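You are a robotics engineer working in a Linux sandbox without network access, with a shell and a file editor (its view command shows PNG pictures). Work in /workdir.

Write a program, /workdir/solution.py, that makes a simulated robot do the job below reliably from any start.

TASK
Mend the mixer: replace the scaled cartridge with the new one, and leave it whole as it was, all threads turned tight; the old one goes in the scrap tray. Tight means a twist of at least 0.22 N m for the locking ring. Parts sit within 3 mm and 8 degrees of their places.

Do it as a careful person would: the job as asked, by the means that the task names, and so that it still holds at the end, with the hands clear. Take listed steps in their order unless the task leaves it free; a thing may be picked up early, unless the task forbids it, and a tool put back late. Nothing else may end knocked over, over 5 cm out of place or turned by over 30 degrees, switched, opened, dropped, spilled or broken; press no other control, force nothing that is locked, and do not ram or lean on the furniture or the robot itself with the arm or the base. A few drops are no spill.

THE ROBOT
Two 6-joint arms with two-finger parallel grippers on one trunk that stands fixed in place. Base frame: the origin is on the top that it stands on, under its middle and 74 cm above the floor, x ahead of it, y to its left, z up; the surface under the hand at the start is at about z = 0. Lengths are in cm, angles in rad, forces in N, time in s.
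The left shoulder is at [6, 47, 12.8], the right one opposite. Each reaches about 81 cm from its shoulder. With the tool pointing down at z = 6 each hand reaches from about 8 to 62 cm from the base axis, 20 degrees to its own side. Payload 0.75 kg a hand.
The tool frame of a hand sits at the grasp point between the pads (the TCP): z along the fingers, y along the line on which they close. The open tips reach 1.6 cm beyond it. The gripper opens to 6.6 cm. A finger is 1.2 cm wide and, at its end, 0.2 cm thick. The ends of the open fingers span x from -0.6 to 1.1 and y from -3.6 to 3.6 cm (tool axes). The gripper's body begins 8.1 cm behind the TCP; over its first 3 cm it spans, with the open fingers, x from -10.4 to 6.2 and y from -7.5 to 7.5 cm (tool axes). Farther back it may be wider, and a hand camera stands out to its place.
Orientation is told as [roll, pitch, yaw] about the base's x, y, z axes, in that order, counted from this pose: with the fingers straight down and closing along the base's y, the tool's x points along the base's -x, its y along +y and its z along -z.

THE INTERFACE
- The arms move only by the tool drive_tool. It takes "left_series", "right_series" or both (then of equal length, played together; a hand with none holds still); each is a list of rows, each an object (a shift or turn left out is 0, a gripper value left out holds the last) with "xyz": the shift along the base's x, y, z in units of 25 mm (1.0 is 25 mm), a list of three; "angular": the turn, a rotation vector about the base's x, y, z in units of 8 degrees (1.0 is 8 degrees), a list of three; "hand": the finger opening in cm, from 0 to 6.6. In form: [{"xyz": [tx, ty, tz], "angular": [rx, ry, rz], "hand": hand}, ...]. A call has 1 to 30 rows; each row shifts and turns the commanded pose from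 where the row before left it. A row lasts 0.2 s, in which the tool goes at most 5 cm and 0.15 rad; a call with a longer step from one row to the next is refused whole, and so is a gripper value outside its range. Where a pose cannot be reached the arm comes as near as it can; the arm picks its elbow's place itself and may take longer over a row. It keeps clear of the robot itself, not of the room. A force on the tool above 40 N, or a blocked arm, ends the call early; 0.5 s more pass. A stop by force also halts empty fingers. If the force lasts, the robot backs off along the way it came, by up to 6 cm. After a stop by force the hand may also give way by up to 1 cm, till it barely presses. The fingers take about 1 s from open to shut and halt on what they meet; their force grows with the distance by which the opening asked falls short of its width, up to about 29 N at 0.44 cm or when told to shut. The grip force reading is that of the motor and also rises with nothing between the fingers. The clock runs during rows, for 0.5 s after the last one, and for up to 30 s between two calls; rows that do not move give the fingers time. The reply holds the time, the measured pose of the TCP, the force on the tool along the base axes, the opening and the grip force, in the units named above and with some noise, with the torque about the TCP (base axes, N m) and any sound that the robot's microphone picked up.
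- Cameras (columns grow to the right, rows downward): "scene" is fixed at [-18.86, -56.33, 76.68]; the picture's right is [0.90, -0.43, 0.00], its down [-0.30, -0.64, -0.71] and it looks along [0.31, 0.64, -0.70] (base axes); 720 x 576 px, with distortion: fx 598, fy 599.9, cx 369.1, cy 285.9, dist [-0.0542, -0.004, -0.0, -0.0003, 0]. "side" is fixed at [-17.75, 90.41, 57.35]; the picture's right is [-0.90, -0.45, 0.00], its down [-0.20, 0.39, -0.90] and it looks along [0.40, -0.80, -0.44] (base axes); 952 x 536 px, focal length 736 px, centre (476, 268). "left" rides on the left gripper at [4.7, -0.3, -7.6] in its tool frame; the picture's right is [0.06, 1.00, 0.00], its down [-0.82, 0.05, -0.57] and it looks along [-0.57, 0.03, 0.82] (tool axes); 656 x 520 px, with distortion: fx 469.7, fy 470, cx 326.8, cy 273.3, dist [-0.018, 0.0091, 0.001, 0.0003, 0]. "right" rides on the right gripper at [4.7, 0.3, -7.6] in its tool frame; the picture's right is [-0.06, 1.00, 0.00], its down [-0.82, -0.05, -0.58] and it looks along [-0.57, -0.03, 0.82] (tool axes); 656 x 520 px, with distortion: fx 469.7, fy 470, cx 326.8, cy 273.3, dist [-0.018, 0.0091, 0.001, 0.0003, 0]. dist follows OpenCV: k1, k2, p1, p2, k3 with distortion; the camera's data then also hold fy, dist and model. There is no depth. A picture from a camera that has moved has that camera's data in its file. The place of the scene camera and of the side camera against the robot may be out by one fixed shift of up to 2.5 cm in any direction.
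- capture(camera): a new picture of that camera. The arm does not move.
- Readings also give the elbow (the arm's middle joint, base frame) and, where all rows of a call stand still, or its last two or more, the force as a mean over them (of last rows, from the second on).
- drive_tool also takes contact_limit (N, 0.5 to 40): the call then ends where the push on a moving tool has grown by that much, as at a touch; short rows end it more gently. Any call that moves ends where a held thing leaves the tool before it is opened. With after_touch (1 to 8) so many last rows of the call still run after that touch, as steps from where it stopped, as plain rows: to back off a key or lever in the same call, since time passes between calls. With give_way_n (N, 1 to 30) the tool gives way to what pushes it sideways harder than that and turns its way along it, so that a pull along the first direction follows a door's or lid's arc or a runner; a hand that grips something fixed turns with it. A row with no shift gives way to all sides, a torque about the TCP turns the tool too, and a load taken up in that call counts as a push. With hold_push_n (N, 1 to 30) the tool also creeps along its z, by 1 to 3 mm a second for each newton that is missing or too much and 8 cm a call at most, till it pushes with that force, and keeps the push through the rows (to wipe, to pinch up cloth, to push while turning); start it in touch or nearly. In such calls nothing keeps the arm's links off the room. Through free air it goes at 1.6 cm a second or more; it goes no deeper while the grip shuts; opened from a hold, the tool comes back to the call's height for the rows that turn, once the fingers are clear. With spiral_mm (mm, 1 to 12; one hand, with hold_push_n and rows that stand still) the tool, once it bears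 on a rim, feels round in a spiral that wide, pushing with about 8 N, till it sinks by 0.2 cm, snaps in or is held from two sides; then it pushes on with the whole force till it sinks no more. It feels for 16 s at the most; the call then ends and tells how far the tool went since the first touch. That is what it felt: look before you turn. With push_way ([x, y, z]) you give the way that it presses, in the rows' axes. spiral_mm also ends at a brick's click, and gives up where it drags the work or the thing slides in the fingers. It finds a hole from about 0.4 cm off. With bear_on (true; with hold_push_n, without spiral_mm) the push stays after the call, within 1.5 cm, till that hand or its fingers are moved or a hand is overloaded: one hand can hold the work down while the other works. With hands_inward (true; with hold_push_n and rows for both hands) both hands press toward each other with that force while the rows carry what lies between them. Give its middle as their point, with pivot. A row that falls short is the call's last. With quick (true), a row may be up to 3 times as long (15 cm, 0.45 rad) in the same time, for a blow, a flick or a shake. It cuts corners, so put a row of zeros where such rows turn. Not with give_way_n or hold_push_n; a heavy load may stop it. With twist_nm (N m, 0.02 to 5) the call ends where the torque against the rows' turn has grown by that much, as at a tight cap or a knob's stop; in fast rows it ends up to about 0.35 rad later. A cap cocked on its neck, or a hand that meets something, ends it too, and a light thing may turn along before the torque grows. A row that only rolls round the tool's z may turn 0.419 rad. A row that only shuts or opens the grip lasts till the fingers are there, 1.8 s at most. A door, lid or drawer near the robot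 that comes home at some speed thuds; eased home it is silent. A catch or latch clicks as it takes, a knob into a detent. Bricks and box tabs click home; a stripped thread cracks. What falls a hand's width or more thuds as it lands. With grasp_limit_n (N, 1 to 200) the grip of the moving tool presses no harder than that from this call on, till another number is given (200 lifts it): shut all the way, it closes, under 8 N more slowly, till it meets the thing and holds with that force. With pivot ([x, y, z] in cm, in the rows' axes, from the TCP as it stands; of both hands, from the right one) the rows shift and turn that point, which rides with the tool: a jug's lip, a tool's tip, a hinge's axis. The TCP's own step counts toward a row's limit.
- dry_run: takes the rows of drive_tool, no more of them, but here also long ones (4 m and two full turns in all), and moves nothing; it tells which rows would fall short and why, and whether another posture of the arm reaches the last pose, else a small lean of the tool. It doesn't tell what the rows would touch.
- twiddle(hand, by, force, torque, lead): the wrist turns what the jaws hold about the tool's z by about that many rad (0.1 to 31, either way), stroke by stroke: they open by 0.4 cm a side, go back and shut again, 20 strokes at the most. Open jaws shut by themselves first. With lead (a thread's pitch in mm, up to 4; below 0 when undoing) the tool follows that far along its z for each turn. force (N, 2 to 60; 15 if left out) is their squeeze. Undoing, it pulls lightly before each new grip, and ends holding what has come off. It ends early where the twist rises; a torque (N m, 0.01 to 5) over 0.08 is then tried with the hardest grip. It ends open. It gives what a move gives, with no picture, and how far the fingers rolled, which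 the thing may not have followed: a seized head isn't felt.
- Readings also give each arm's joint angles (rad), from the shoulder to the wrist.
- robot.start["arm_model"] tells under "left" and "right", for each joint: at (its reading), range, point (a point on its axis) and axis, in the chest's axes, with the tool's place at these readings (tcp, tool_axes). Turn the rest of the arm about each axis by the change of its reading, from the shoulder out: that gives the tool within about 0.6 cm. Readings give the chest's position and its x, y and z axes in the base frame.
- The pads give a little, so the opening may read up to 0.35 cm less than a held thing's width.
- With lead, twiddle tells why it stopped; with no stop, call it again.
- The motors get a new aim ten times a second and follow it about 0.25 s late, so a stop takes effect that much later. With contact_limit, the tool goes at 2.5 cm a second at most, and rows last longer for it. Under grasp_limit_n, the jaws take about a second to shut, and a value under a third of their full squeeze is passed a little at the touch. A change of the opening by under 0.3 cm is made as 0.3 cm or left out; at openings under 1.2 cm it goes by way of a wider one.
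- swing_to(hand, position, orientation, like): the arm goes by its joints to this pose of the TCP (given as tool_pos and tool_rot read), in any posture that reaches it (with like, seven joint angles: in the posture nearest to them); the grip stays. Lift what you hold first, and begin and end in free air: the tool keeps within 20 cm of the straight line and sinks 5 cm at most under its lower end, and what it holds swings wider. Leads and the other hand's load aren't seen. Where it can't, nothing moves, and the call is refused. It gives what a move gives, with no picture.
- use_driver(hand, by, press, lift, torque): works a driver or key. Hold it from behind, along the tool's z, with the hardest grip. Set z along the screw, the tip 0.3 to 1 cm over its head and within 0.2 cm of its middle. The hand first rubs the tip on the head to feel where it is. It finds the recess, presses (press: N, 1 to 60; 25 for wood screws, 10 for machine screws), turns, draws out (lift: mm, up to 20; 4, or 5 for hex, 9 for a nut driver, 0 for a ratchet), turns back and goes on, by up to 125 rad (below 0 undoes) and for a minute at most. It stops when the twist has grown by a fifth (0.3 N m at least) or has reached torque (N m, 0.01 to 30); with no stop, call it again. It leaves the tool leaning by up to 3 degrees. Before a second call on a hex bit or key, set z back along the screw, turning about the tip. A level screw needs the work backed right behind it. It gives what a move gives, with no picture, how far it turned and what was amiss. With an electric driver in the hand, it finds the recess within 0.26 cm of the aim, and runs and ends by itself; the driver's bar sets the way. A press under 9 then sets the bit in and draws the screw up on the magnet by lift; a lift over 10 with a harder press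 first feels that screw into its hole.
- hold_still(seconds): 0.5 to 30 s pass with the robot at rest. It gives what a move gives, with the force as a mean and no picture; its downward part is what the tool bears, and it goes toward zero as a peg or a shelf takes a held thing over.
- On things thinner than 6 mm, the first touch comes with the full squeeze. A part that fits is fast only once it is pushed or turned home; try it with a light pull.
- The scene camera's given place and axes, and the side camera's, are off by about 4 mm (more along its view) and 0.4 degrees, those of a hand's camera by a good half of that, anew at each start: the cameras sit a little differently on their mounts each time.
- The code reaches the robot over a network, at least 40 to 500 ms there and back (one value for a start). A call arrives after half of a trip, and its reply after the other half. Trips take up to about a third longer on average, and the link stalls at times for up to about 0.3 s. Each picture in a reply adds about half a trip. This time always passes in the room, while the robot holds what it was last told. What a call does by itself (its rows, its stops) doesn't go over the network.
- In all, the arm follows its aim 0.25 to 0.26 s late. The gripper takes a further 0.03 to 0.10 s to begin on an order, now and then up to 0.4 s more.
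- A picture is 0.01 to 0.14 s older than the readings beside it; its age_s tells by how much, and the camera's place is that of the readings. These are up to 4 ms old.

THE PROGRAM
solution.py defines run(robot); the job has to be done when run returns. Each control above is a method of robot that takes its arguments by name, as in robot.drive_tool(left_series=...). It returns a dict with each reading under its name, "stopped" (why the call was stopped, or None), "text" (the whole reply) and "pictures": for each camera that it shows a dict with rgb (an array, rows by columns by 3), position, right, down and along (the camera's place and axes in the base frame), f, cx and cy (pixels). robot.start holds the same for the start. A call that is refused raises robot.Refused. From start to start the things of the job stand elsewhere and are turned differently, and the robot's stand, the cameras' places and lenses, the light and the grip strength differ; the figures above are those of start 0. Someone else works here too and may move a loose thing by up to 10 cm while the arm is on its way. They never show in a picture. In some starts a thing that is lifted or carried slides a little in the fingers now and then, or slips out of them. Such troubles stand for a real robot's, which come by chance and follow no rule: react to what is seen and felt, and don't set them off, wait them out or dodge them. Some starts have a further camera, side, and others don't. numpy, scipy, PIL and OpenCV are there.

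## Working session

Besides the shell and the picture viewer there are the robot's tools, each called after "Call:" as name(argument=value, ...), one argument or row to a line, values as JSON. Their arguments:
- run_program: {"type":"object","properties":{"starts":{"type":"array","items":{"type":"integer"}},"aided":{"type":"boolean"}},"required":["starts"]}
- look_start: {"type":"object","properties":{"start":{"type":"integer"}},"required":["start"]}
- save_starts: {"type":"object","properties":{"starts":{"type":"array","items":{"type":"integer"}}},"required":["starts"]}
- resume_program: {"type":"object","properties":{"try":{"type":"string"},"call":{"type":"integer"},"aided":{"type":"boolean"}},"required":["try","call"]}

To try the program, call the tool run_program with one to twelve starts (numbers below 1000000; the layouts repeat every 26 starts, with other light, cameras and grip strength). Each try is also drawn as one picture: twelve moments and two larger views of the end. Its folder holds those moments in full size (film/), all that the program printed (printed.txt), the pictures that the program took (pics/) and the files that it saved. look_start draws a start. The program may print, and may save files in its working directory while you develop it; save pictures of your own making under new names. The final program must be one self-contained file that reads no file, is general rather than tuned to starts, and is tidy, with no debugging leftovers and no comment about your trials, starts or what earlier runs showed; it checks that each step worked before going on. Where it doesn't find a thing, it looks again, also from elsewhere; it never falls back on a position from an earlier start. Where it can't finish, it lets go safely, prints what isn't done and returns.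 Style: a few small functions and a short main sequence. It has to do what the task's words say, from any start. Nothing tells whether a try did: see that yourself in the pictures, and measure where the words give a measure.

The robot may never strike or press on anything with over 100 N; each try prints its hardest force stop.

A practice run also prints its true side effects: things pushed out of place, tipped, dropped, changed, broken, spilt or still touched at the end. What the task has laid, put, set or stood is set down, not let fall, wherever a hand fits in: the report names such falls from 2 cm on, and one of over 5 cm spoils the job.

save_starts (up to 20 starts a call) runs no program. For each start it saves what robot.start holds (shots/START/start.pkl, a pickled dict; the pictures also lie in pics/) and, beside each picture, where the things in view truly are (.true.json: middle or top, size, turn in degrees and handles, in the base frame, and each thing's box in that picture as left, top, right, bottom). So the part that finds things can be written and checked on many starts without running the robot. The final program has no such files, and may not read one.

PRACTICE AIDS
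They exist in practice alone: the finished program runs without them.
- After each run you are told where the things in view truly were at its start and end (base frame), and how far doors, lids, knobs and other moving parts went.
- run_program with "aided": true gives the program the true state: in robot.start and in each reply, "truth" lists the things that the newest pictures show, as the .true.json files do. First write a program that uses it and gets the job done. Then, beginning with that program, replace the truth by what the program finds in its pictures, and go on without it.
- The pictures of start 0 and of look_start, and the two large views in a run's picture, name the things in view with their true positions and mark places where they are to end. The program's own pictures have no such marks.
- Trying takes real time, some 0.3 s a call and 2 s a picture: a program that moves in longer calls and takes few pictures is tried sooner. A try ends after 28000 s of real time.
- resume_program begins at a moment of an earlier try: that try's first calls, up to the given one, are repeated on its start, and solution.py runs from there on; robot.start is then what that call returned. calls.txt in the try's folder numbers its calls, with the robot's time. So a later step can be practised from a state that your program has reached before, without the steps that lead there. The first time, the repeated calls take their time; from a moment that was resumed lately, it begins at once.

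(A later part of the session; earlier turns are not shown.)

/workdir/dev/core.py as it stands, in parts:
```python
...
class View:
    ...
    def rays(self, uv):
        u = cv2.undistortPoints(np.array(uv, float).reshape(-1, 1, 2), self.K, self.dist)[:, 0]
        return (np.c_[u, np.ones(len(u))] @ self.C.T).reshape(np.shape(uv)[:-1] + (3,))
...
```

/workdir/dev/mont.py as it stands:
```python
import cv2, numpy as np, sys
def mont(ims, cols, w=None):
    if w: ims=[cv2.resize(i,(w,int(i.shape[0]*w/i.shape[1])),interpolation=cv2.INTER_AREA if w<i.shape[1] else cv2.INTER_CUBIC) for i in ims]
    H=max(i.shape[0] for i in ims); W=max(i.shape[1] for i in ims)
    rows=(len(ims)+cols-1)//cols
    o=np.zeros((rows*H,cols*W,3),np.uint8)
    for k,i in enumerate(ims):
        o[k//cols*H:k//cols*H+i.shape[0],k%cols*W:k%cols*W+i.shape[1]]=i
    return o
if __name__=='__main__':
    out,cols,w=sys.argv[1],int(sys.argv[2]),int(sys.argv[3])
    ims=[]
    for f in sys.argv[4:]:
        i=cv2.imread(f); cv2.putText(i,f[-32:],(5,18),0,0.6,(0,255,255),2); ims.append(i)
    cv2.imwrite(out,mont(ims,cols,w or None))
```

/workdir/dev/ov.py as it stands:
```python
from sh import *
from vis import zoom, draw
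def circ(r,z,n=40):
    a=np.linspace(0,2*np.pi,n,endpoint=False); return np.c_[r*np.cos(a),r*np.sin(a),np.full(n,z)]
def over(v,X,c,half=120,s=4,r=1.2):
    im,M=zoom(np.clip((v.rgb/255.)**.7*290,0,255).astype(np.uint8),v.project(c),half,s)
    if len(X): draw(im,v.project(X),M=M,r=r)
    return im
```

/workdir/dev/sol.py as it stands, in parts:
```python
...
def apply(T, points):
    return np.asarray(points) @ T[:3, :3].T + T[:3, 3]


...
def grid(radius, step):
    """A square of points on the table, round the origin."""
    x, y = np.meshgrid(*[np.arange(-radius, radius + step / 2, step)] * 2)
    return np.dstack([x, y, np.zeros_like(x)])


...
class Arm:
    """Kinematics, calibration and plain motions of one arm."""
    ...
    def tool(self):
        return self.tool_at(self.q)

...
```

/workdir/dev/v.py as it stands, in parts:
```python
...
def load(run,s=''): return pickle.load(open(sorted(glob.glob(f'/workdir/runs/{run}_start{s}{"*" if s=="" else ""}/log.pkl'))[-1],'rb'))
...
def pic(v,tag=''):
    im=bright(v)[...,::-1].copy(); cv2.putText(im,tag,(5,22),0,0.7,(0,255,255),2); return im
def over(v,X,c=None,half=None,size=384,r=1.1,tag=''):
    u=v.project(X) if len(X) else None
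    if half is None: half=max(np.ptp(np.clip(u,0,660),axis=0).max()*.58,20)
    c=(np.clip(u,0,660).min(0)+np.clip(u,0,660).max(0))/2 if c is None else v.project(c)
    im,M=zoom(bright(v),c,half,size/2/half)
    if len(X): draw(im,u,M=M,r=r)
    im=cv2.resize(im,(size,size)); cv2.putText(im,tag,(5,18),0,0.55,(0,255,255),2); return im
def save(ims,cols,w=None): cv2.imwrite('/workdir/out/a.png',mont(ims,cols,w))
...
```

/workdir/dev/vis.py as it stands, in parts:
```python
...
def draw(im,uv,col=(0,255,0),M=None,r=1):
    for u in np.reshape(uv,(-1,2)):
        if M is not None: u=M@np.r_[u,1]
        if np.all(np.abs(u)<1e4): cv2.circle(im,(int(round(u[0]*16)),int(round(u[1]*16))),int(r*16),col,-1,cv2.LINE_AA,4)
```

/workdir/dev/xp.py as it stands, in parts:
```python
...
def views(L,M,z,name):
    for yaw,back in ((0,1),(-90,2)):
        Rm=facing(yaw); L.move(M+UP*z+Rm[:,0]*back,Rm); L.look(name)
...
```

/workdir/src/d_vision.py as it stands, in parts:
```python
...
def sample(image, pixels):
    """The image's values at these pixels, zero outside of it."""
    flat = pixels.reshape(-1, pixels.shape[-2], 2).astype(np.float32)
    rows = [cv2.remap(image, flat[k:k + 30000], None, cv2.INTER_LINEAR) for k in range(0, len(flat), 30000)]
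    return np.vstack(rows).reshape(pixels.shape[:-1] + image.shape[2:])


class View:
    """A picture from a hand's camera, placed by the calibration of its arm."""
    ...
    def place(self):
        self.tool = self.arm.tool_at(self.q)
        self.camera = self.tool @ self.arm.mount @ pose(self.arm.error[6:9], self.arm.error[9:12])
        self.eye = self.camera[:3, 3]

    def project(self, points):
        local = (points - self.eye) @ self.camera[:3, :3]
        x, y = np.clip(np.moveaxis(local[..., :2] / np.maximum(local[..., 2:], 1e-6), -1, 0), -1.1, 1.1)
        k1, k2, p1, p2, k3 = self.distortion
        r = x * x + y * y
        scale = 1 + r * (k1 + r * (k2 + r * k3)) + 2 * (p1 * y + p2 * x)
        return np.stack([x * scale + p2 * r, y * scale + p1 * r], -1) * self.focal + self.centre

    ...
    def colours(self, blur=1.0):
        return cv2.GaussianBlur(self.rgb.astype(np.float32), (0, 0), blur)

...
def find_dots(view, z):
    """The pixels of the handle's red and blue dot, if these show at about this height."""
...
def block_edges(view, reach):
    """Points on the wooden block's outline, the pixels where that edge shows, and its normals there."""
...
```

View /workdir/start0/pics/000_scene.png

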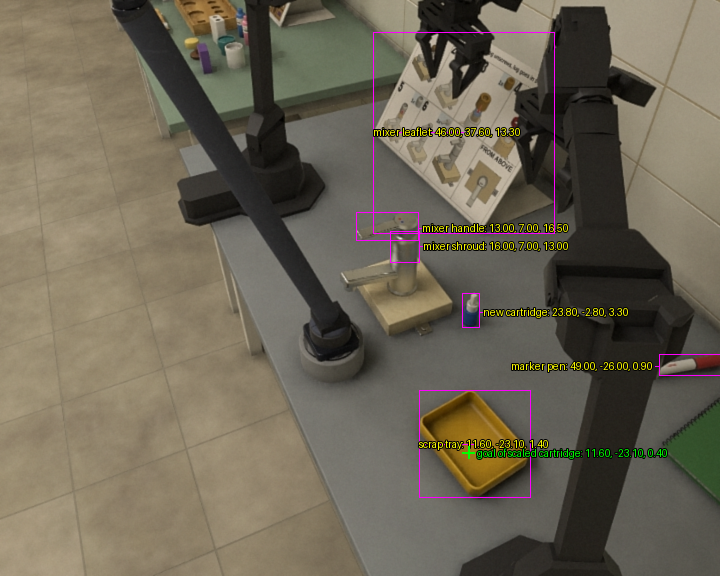

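```bash
cd /workdir && ls runs runs/013_start5 && python3 dev/v.py 013 5 5 380 && cat dev/g2.py dev/vis.py && nproc && free -g
```

```text
runs:
002_start0
003_start0
003_start2
003_start8
004_start2
004_start8
005_start2
006_start2
007_start2
008_start2
009_start2
010_start2
011_start2
012_start13
012_start18
012_start5
012_start7
013_start13
013_start18
013_start5
013_start7

runs/013_start5:
calls.txt
film
film.png
log.pkl
out.txt
pics
printed.txt
solution.py
from ov import *
from shape import *
import time
S=dict(
handle=Shape([(2,0),(2,1.9),(1.7,2.3)],[(1.7,2.3)],[[(-8,-.95,1.5),(-1.9,.95,2.1)]]),
shroud=Shape([(2.3,0),(2.3,3),(2.15,3.55),(1.9,4),(1.55,4.4)],[(1.55,4.4),(1.45,4.4),(2.3,0)]),
limiter=Shape([(1.3,0),(1.3,.9)],[(1.3,0),(1.3,.9),(.92,.9)]),
ring=Shape([(1.95,0),(1.95,2.8)],[(1.95,0),(1.95,2.8),(.95,2.8)]),
scaled=Shape([(1.25,0),(1.25,3.1),(.85,3.11),(.85,4.95)],[(1.25,0),(1.25,3.1),(.85,3.1),(.85,4.95)],[[(-.4,-.4,4.95),(.4,.4,6.6)],[(-1.55,-.2,1.5),(-1.25,.2,2)]]))
SEL={'handle':[('009',7),('009',9),('009',10),('011',8),('011',9)],'shroud':[('009',11),('009',13),('009',14),('011',4),('011',6)],'limiter':[('009',15),('009',17),('009',18),('011',0),('011',2)],
'ring':[('009',19),('009',20),('009',21),('010',4),('010',6)],'scaled':[('009',22),('009',24),('009',25),('009',26),('010',0)]}
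D={r:load(r) for r in('009','010','011')}; ps=D['009']['pose']
G=pose([ps[0],ps[1],0],UP*ps[2])@pose([-16,-12,0])
def truthpose(v,name):
    o=[o for o in v.truth if name in o['name']][0]; T=pose(o['centre'],UP*np.radians(o['yaw']+90))@pose([{'handle':3,'scaled':.15}.get(name,0),0,-o['size'][2]/2]); return G@T
if __name__=='__main__':
  ims=[]
  for name,sel in SEL.items():
    for r,i in sel:
        v=D[r]['views'][i]; T0=truthpose(v,name); t=time.time()
        T,s=refine(v,S[name],T0,[.15,.15,.15,.02,.02,.05 if len(S[name].boxes) else 0])
        print(name,v.tag,round(s,2),T[:3,3]-T0[:3,3],np.degrees(rotvec(T[:3,:3]@T0[:3,:3].T)),round(time.time()-t,2))
        P,_=S[name].outline(apply(inv(T),v.p)); X=apply(T,P); u=v.project(X); half=np.ptp(u,axis=0).max()*.55; c=v.at_height((u.min(0)+u.max(0))/2,0)
        ims.append(cv2.resize(over(v,X,c,half,192/half,1.1),(384,384)))
  cv2.imwrite('out/a.png',mont(ims,5))
import numpy as np, cv2, pickle, sys
from scipy.spatial.transform import Rotation as Rot
from scipy.optimize import least_squares
from scipy.ndimage import map_coordinates
sys.path.insert(0,'/workdir/dev')
from lib import pose, rv, ori
from mont import mont
def campose(pic):
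    C=np.array([pic['right'],pic['down'],pic['along']],float).T
    U,_,Vt=np.linalg.svd(C)
    return np.array(pic['position'],float),U@Vt
def proj(pic,p,C,X):
    q=(np.asarray(X,float)-p)@C
    x=q[...,0]/q[...,2]; y=q[...,1]/q[...,2]
    k1,k2,p1,p2,k3=pic.get('dist',np.zeros(5)); r2=x*x+y*y
    s=1+k1*r2+k2*r2*r2+k3*r2**3
    return np.stack([pic['f']*(x*s+2*p1*x*y+p2*(r2+2*x*x))+pic['cx'],pic.get('fy',pic['f'])*(y*s+p1*(r2+2*y*y)+2*p2*x*y)+pic['cy']],-1)
def ray(pic,C,uv):
    K=np.array([[pic['f'],0,pic['cx']],[0,pic.get('fy',pic['f']),pic['cy']],[0,0,1]])
    u=cv2.undistortPoints(np.array(uv,float).reshape(-1,1,2),K,np.array(pic.get('dist',np.zeros(5)),float))[:,0]
    d=np.c_[u,np.ones(len(u))]@C.T
    return d/np.linalg.norm(d,axis=1,keepdims=True)
def samp(img,uv): return map_coordinates(img,[uv[...,1],uv[...,0]],order=1,mode='nearest')
def move(p,C,x): return p+x[:3],Rot.from_rotvec(x[3:6]).as_matrix()@C
def zoom(rgb,c,half,s):
    M=np.array([[s,0,-(c[0]-half)*s+(s-1)/2],[0,s,-(c[1]-half)*s+(s-1)/2]],float)
    return cv2.warpAffine(rgb[...,::-1].copy(),M,(int(2*half*s),)*2,flags=cv2.INTER_CUBIC),M
def draw(im,uv,col=(0,255,0),M=None,r=1):
    for u in np.reshape(uv,(-1,2)):
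        if M is not None: u=M@np.r_[u,1]
        if np.all(np.abs(u)<1e4): cv2.circle(im,(int(round(u[0]*16)),int(round(u[1]*16))),int(r*16),col,-1,cv2.LINE_AA,4)
2
               total        used        free      shared  buff/cache   available
Mem:               3           0           3           0           0           3
Swap:              0           0           0
```

View /workdir/out/a.png

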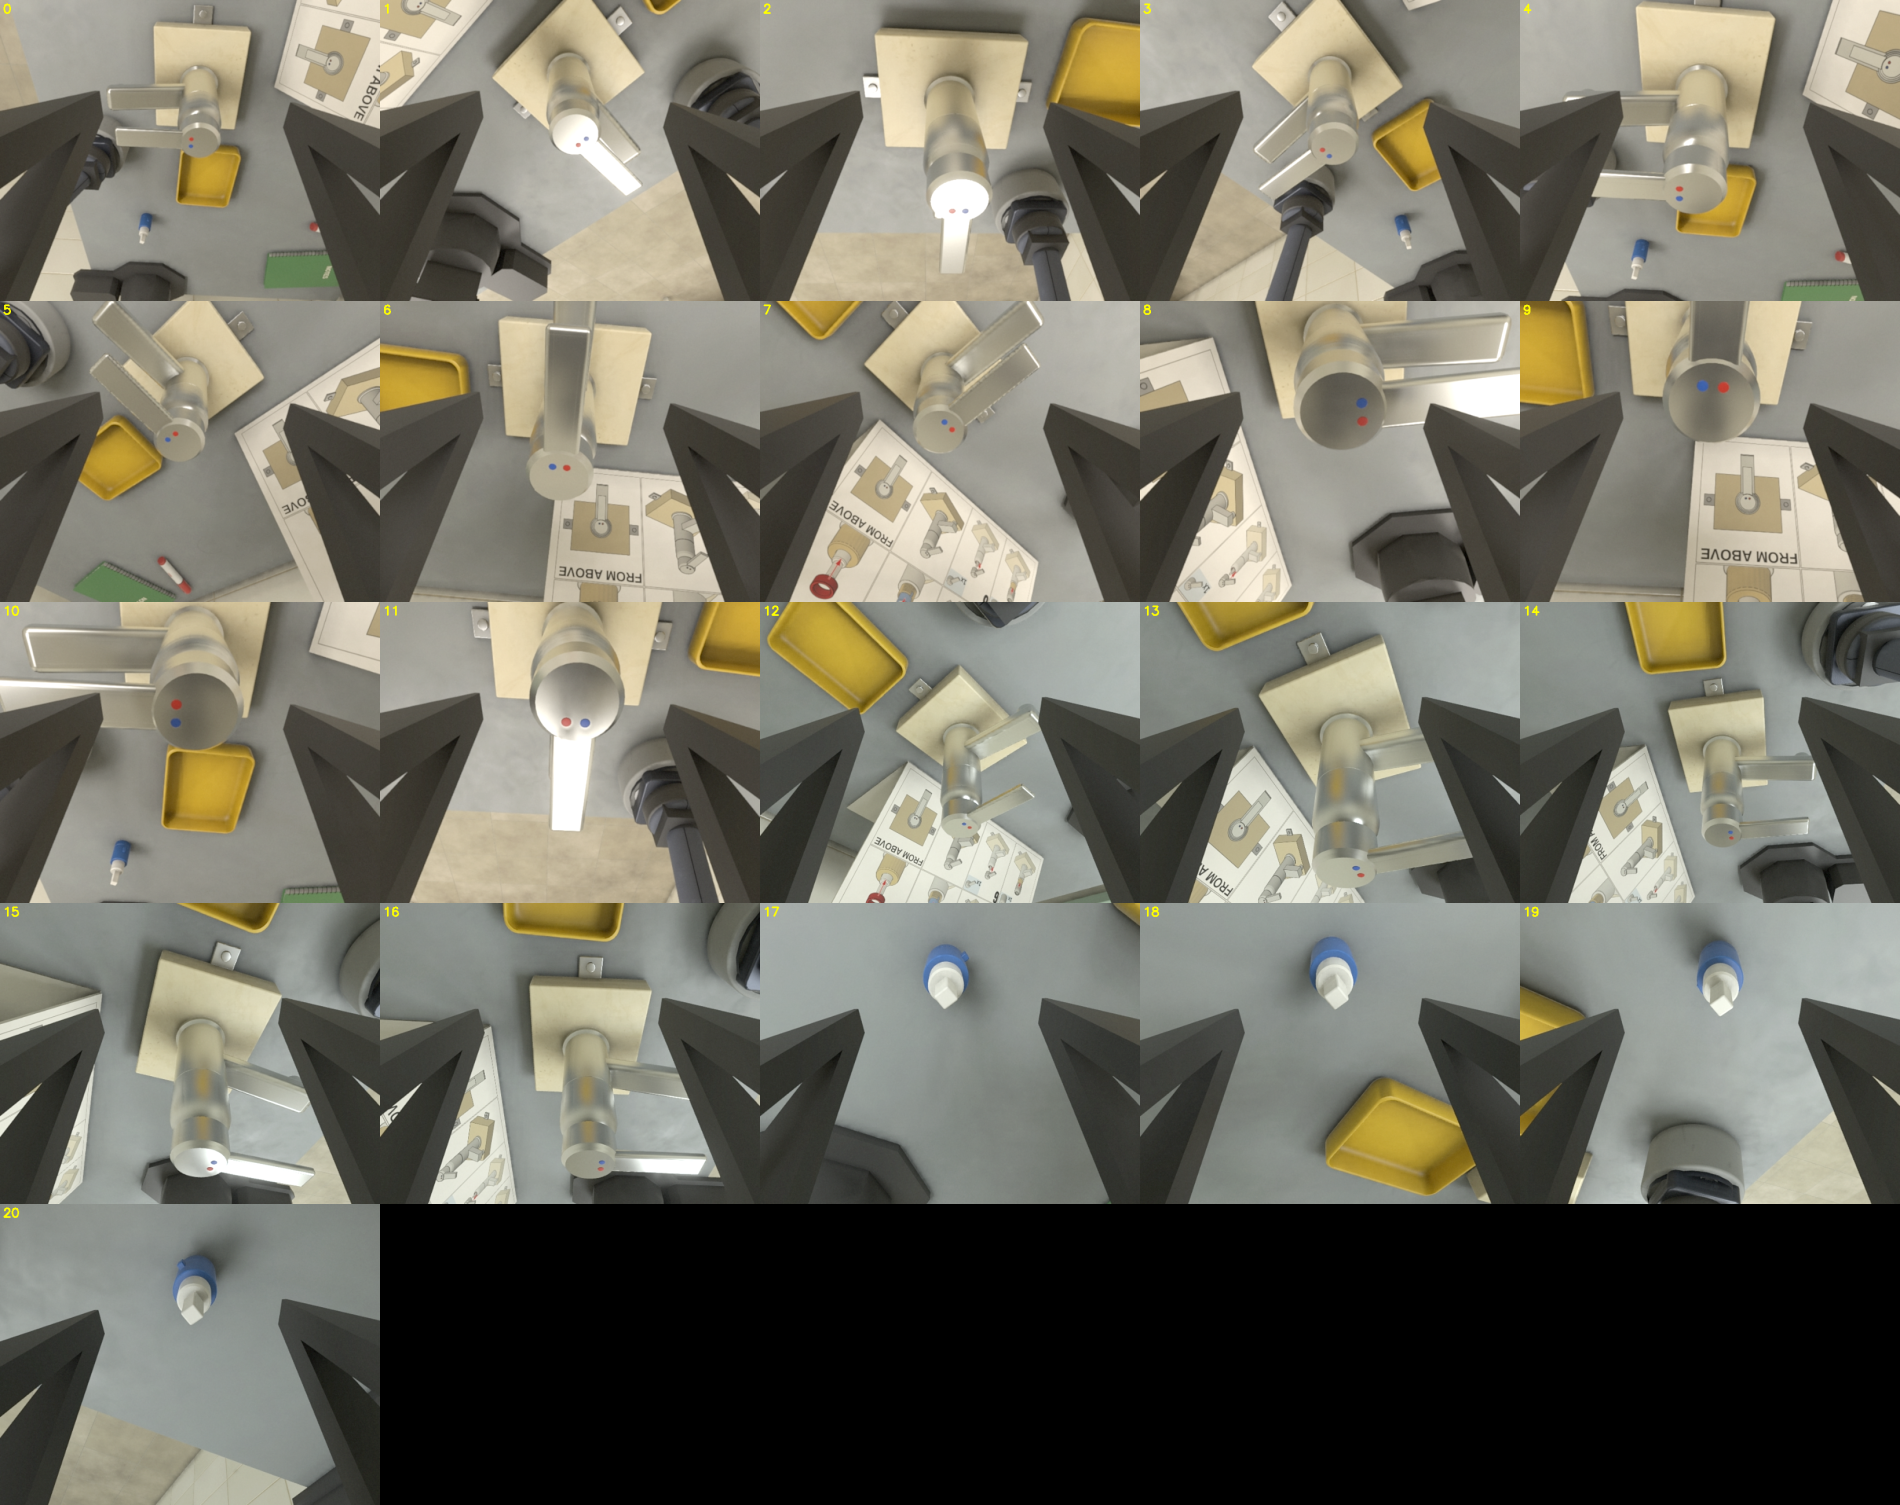

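```bash
cd /workdir && cat > dev/tips.py <<'E'
from v import *
ims=[]
def tipcorners(views):
    im=np.max([cv2.GaussianBlur(v.rgb.astype(np.float32).mean(2),(0,0),.7) for v in views],0)
    return im
for s in (5,7,13,18):
    D=load('013',s)
    for side in ('left','right'):
        V=[v for v in D['views'] if v.arm.side==side]; A=V[0].arm
        for v in V: v.place()
        im=tipcorners(V); v=V[0]
        v.rgb=np.dstack([np.clip(im*1.3,0,255).astype(np.uint8)]*3)
        for sg in (-1,1):
            X=apply(v.tool,[[.85,sg*3.35,1.6],[-.15,sg*3.35,1.6]])
            ims.append(over(v,X,X.mean(0),40,300,2,f'{s}{side[0]} {A.error[6:9].round(2)}'))
        print(s,side,A.error[6:9],np.degrees(A.error[9:12]),np.degrees(A.error[:6]),v.opening)
save(ims,4)
E
cd dev && python3 tips.py
```

```text
5 left [-0.12 -0.01  0.26] [-0.12 -0.02  0.05] [-0.57  0.14 -0.28  1.73 -1.72 -1.94] 6.59
5 right [-0.29  1.08 -1.41] [0.9  0.06 0.02] [-0.15  2.05 -0.95 -2.74  2.53 -5.78] 6.59
7 left [ 0.06 -0.06 -0.68] [ 0.05  0.   -0.  ] [-0.72 -0.6   0.47  3.73 -0.97 -0.32] 6.59
7 right [-0.17  0.19 -1.03] [-0.44  0.77  0.32] [-0.32 -0.34  2.16  4.09 -0.53 -1.87] 6.59
13 left [-0.16  0.13  0.  ] [-0.15 -0.09 -0.09] [ 0.54 -0.32  0.41  0.93 -4.68  3.07] 6.6
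13 right [-0.23  0.9  -1.52] [ 0.87 -0.21 -0.08] [-0.69  2.01 -2.16  4.02  3.44  0.41] 6.6
18 left [ 0.01 -0.29 -0.05] [-0.01 -0.21 -0.17] [-0.36 -0.38 -0.29  4.49 -0.85  1.19] 6.61
18 right [ 0.07  0.99 -1.38] [0.25 0.11 0.06] [-0.08  2.79 -1.96 -0.15  3.89  0.02] 6.61
```

View /workdir/out/a.png

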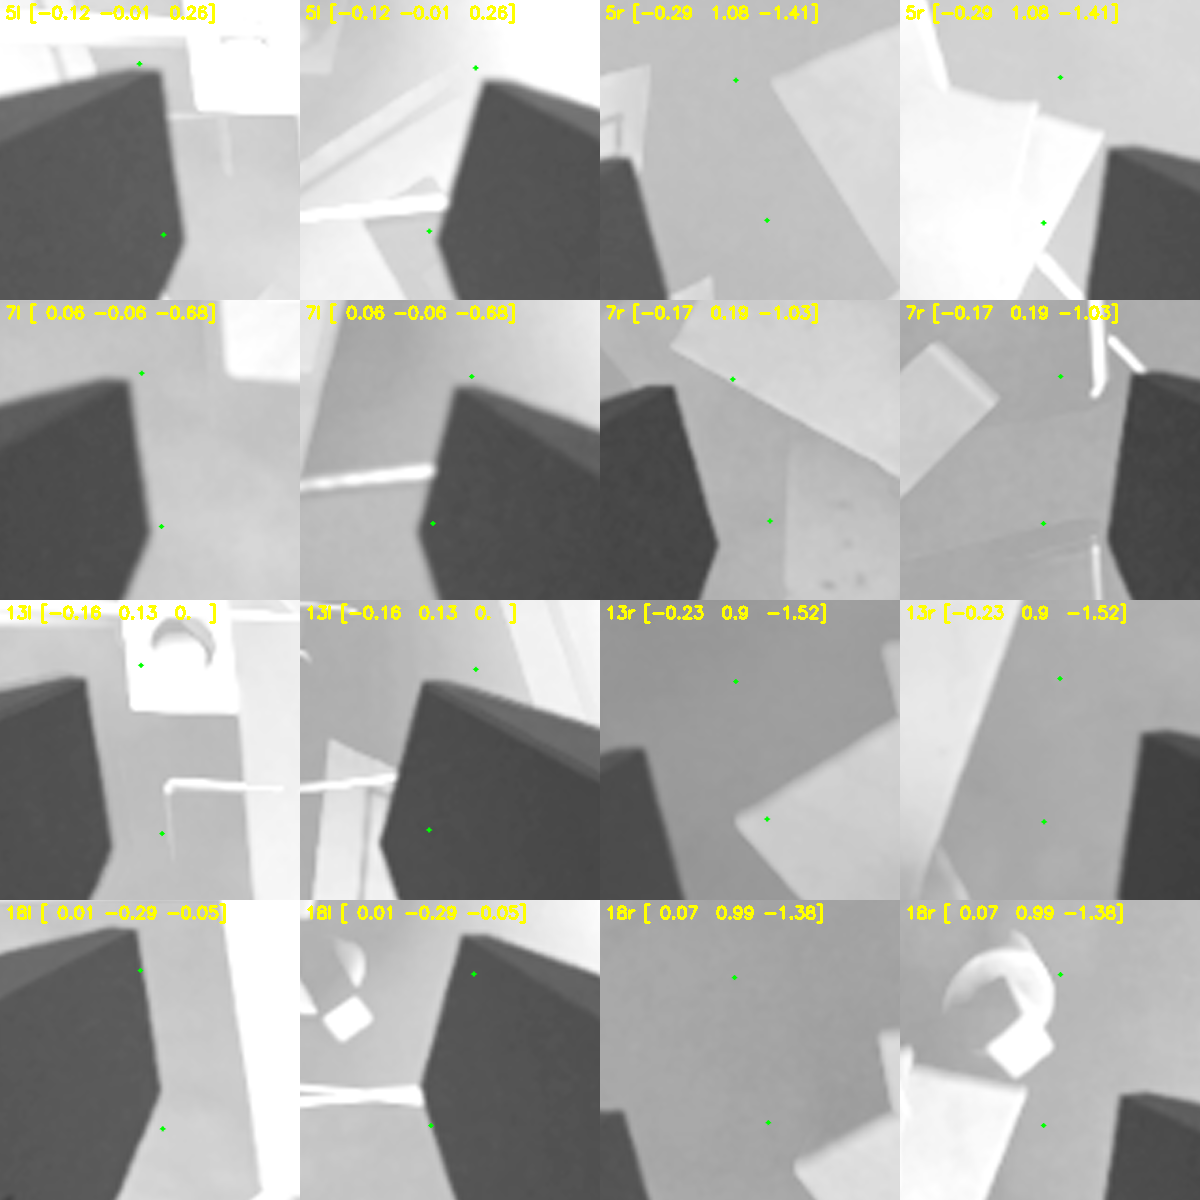

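```bash
cd /workdir && cat > dev/tips.py <<'E'
from v import *
TIPS=np.array([[.85,-3.35,1.6],[-.15,-3.35,1.6],[.85,3.35,1.6],[-.15,3.35,1.6]])
def fingertips(views):
    view=views[0]
    light=np.max([v.colours().mean(2) for v in views],0)
    guess=view.project(apply(view.tool,TIPS))
    out=[]
    for near,far,side in zip(guess[::2],guess[1::2],(-1,1)):
        inside=(far+[45*side,20]).astype(int)
        dark=sample(light,(inside+grid(10,2)[...,:2])).mean()
        level=(dark+np.median(light[150:450,250:400]))/2
        level=min(level,dark*1.6)
        mask=cv2.morphologyEx((light<level).astype(np.uint8),cv2.MORPH_OPEN,np.ones((3,3)))
        labels=cv2.connectedComponents(mask)[1]
        pixels=np.argwhere(labels==labels[inside[1],inside[0]])[:,::-1]
        pixels=pixels[norm(pixels-far,axis=1)<100]
        along=(far-near)/norm(far-near); inward=np.array([-along[1],along[0]])*side
        for way in (inward-along,inward+.25*along):
            reach=pixels@way
            out.append(pixels[reach>reach.max()-.7].mean(0))
    return np.array(out)
if __name__=='__main__':
  class R: pass
  ims=[];P=[]
  for s in range(20):
    r=R(); r.start=pickle.load(open(f'../shots/{s}/start.pkl','rb'))
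    for side in('left','right'):
        A=Arm(r,side); v=View(A,r.start['pictures'][side]); u=fingertips([v])
        T=inv(v.tool); C=T@v.camera
        flat=cv2.undistortPoints(((u-v.centre)/v.focal)[:,None],np.eye(3),v.distortion)[:,0]; rays=np.c_[flat,np.ones(4)]@C[:3,:3].T
        X=C[:3,3]+rays*(1.6-C[2,3])/rays[:,2:]; P.append(X[:,:2].ravel())
        im=pic(v); draw(im,u,r=2); ims.append(im[100:300,100:560])
  P=np.array(P); print(np.median(P,0),P.std(0)); print(np.median(P[::2],0),np.median(P[1::2],0))
  save(ims,4)
E
cd dev && python3 tips.py
```

```text
[ 0.85 -3.35 -0.14 -3.34  0.85  3.42 -0.13  3.41] [0.2  0.21 0.24 0.21 0.2  0.22 0.19 0.23]
[ 0.89 -3.39 -0.04 -3.38  0.89  3.37 -0.06  3.37] [ 0.72 -3.26 -0.24 -3.26  0.74  3.44 -0.19  3.43]
```

View /workdir/out/a.png

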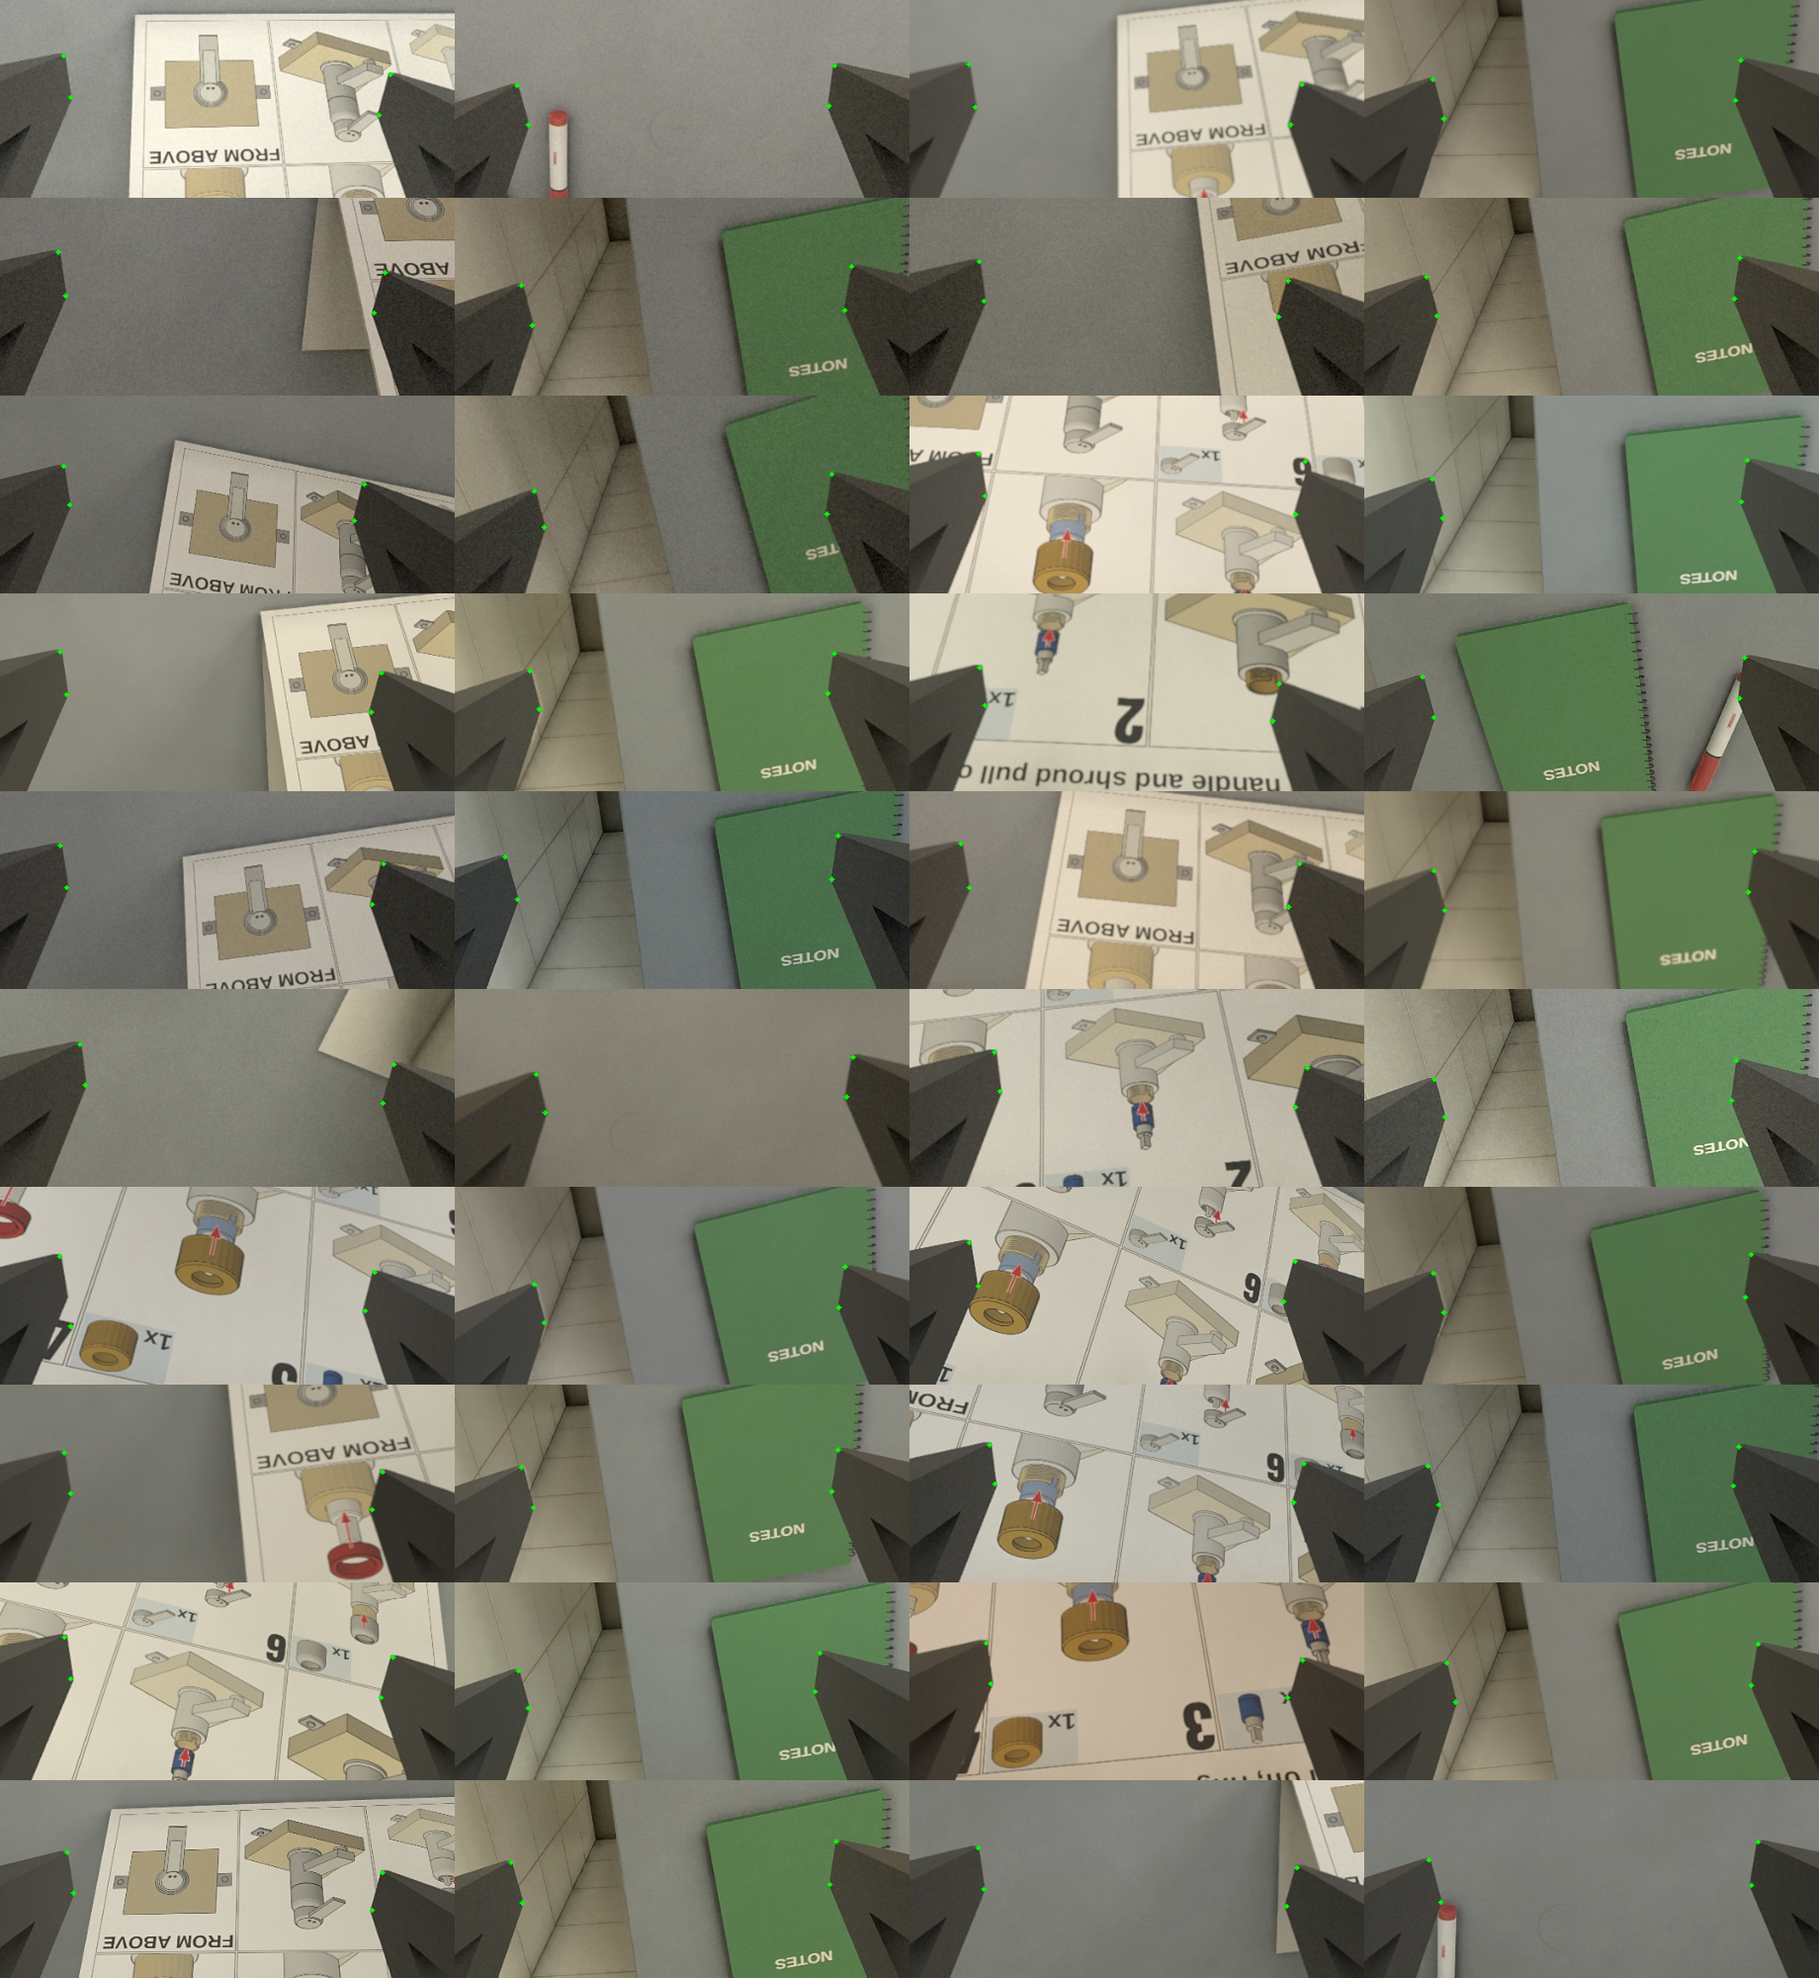

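```bash
cd /workdir && cat > dev/cal2.py <<'E'
from tips import *
TIPS[:]=[[.83,-3.37,1.6],[-.14,-3.37,1.6],[.83,3.37,1.6],[-.14,3.37,1.6]]
def calibrate(arm, views, w=1.0):
    spread = np.r_[[0.035] * 6, [0.2] * 3, [0.005] * 3, 3, 3, 0.1]
    first, points = arm.error.copy(), DOTS + UP * HANDLE.seat
    dots = [find_dots(view, points[0, 2]) for view in views]
    tips=fingertips(views)
    def misfit(error, edges):
        arm.error = error
        errors = [(error - first) / spread]
        for view, pair, edge in zip(views, dots, edges):
            view.place()
            if pair is not None:
                errors.append(1.5 * (view.project(points) - pair).ravel())
            if edge:
                errors.append(0.5 * np.sum((view.project(edge[0]) - edge[1]) * edge[2], 1))
        errors.append(w*(view.project(apply(view.tool,TIPS))-tips).ravel())
        return np.concatenate(errors)
    for reach in (0, 30, 15, 6, 3):
        edges = [reach and block_edges(view, reach) for view in views]
        fit = least_squares(misfit, arm.error, args=(edges,), loss="soft_l1", f_scale=1.5, x_scale=spread, max_nfev=15)
        errors = misfit(fit.x, edges)
    return len(errors), np.median(abs(errors)).round(3), round(fit.cost,1), errors[-8:]/w
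if __name__=='__main__':
 for s in (5,7,13,18):
  D=load('013',s)
  for w in (.001,1.5):
    for side in ('left','right'):
        V=[v for v in D['views'] if v.arm.side==side and v.tool[2,3]>15]; A=V[0].arm
        base=D['L'].error[12:].copy(); A.error=np.r_[np.zeros(12),base]
        for v in V: v.place()
        r=calibrate(A,V,w); print(s,side,w,len(V),r,'\n      ',np.degrees(A.error[:6]),A.error[6:9],np.degrees(A.error[9:12]),A.error[12:])
E
cd dev && python3 cal2.py
```

```text
5 left 0.001 12 (507, np.float64(0.115), np.float64(13.2), array([-2.05, -3.64, -1.45, -2.82,  1.07, -4.74,  0.84, -3.97])) 
       [-0.08  0.15 -0.27  1.75 -1.81 -1.37] [-0.19  0.02  0.27] [-0.08  0.    0.07] [-16.43 -12.02   0.01]
5 right 0.001 5 (284, np.float64(0.098), np.float64(5.7), array([-1.5 ,  5.88, -1.09,  7.4 , -2.93,  5.63, -3.27,  5.77])) 
       [-0.08  0.68 -0.72 -2.03  1.37 -4.7 ] [-0.01 -0.02  0.01] [ 0.09 -0.07 -0.12] [-16.15 -12.16   0.01]
5 left 1.5 12 (512, np.float64(0.156), np.float64(31.0), array([-1.8 , -1.13, -1.35, -0.47,  1.09, -1.32,  0.71, -0.82])) 
       [-0.04  0.09 -0.37  1.77 -1.67 -1.59] [-0.21 -0.05  0.26] [-0.15  0.12 -0.08] [-16.36 -12.05   0.01]
5 right 1.5 5 (284, np.float64(0.105), np.float64(10.4), array([ 0.06, -0.59,  0.3 ,  1.51,  0.09, -0.36, -0.51,  0.29])) 
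       [-0.04  1.06 -1.25 -2.1   1.52 -4.62] [-0.07  0.13  0.06] [ 0.23  0.04 -0.22] [-16.25 -12.31   0.01]
7 left 0.001 10 (407, np.float64(0.133), np.float64(14.8), array([ 2.9 , -4.19,  3.12, -3.34,  3.12, -5.53,  3.07, -3.53])) 
       [-0.24 -0.54  0.4   3.74 -1.   -0.55] [ 0.07 -0.02 -0.65] [0.12 0.04 0.03] [-15.57  -1.77   0.02]
7 right 0.001 6 (215, np.float64(0.14), np.float64(9.7), array([ 1.48, -2.36,  1.34, -2.46, -3.11, -1.45, -2.87, -1.48])) 
       [-0.57 -0.14  0.75  4.5   0.49 -3.17] [-0.09  0.08  0.03] [0.06 0.32 0.15] [-14.89  -2.23  -0.03]
7 left 1.5 10 (409, np.float64(0.175), np.float64(39.1), array([ 0.82, -0.91,  1.14,  0.12,  3.98, -1.62,  3.72,  0.5 ])) 
       [-0.08 -0.67  0.26  3.7  -0.77 -0.62] [ 0.08 -0.13 -0.55] [ 0.07  0.07 -0.07] [-15.43  -1.84   0.02]
7 right 1.5 6 (215, np.float64(0.156), np.float64(11.4), array([ 0.07, -0.2 ,  0.22,  0.12, -0.23, -0.14, -0.1 ,  0.34])) 
       [-0.58 -0.4   0.9   4.47  0.57 -3.41] [-0.1   0.03  0.17] [0.15 0.26 0.25] [-14.87  -2.06  -0.04]
13 left 0.001 12 (435, np.float64(0.158), np.float64(22.4), array([ 2.25, -6.74,  2.12, -5.73,  5.34, -5.58,  5.03, -4.84])) 
       [-0.18 -0.3   0.26  1.06 -4.47  1.  ] [0.06 0.17 0.14] [ 0.01 -0.07 -0.08] [-17.31 -12.04   0.01]
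13 right 0.001 5 (224, np.float64(0.107), np.float64(6.1), array([-3.58,  3.66, -3.21,  3.04, -9.32,  4.28, -8.56,  3.72])) 
       [-0.8   0.25 -0.86  4.43  1.39  1.51] [-0.1  -0.04 -0.03] [ 0.26 -0.    0.05] [-15.03 -12.98  -0.  ]
13 left 1.5 12 (436, np.float64(0.202), np.float64(62.5), array([ 0.02, -1.88,  0.16, -0.77,  6.29, -1.11,  5.87, -0.24])) 
       [-0.08 -0.45  0.07  1.07 -4.18  1.01] [0.08 0.04 0.23] [-0.05 -0.13 -0.02] [-17.18 -12.12   0.01]
13 right 1.5 5 (225, np.float64(0.128), np.float64(8.8), array([-0.03, -0.12,  0.29,  0.17, -0.25, -0.13, -0.03,  0.23])) 
       [-0.74  0.8  -1.95  4.24  1.92  1.42] [-0.26  0.04  0.14] [0.42 0.11 0.12] [-15.26 -13.16  -0.01]
18 left 0.001 13 (552, np.float64(0.147), np.float64(31.7), array([-1.21,  6.8 , -1.28,  7.02,  0.56,  6.32,  0.04,  7.27])) 
       [-0.15 -0.31 -0.29  4.41 -0.91  0.77] [ 0.05 -0.19 -0.04] [ 0.12 -0.19 -0.16] [-15.26 -11.73   0.02]
18 right 0.001 6 (323, np.float64(0.082), np.float64(4.6), array([  4.12, -10.29,   4.29,  -9.21,   6.82,  -9.56,   6.82,  -6.99])) 
       [-0.09  0.29 -0.18  0.29  2.36  1.01] [ 0.1  -0.03  0.24] [-0.    0.15  0.11] [-15.29 -12.2    0.  ]
18 left 1.5 13 (549, np.float64(0.242), np.float64(55.6), array([ 0.61,  1.37,  0.37,  1.49, -0.95,  0.77, -1.26,  1.67])) 
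       [-0.03 -0.25  0.06  4.43 -1.24  0.78] [ 0.05 -0.04 -0.13] [ 0.22 -0.2  -0.16] [-15.18 -11.73   0.02]
18 right 1.5 6 (327, np.float64(0.151), np.float64(13.8), array([-0.5 , -0.35,  0.09, -0.15,  0.08, -0.73,  0.64,  1.08])) 
       [-0.1   0.32 -0.36  0.37  2.61  1.01] [ 0.23 -0.24  0.17] [-0.21  0.01  0.33] [-15.08 -12.18   0.01]
```

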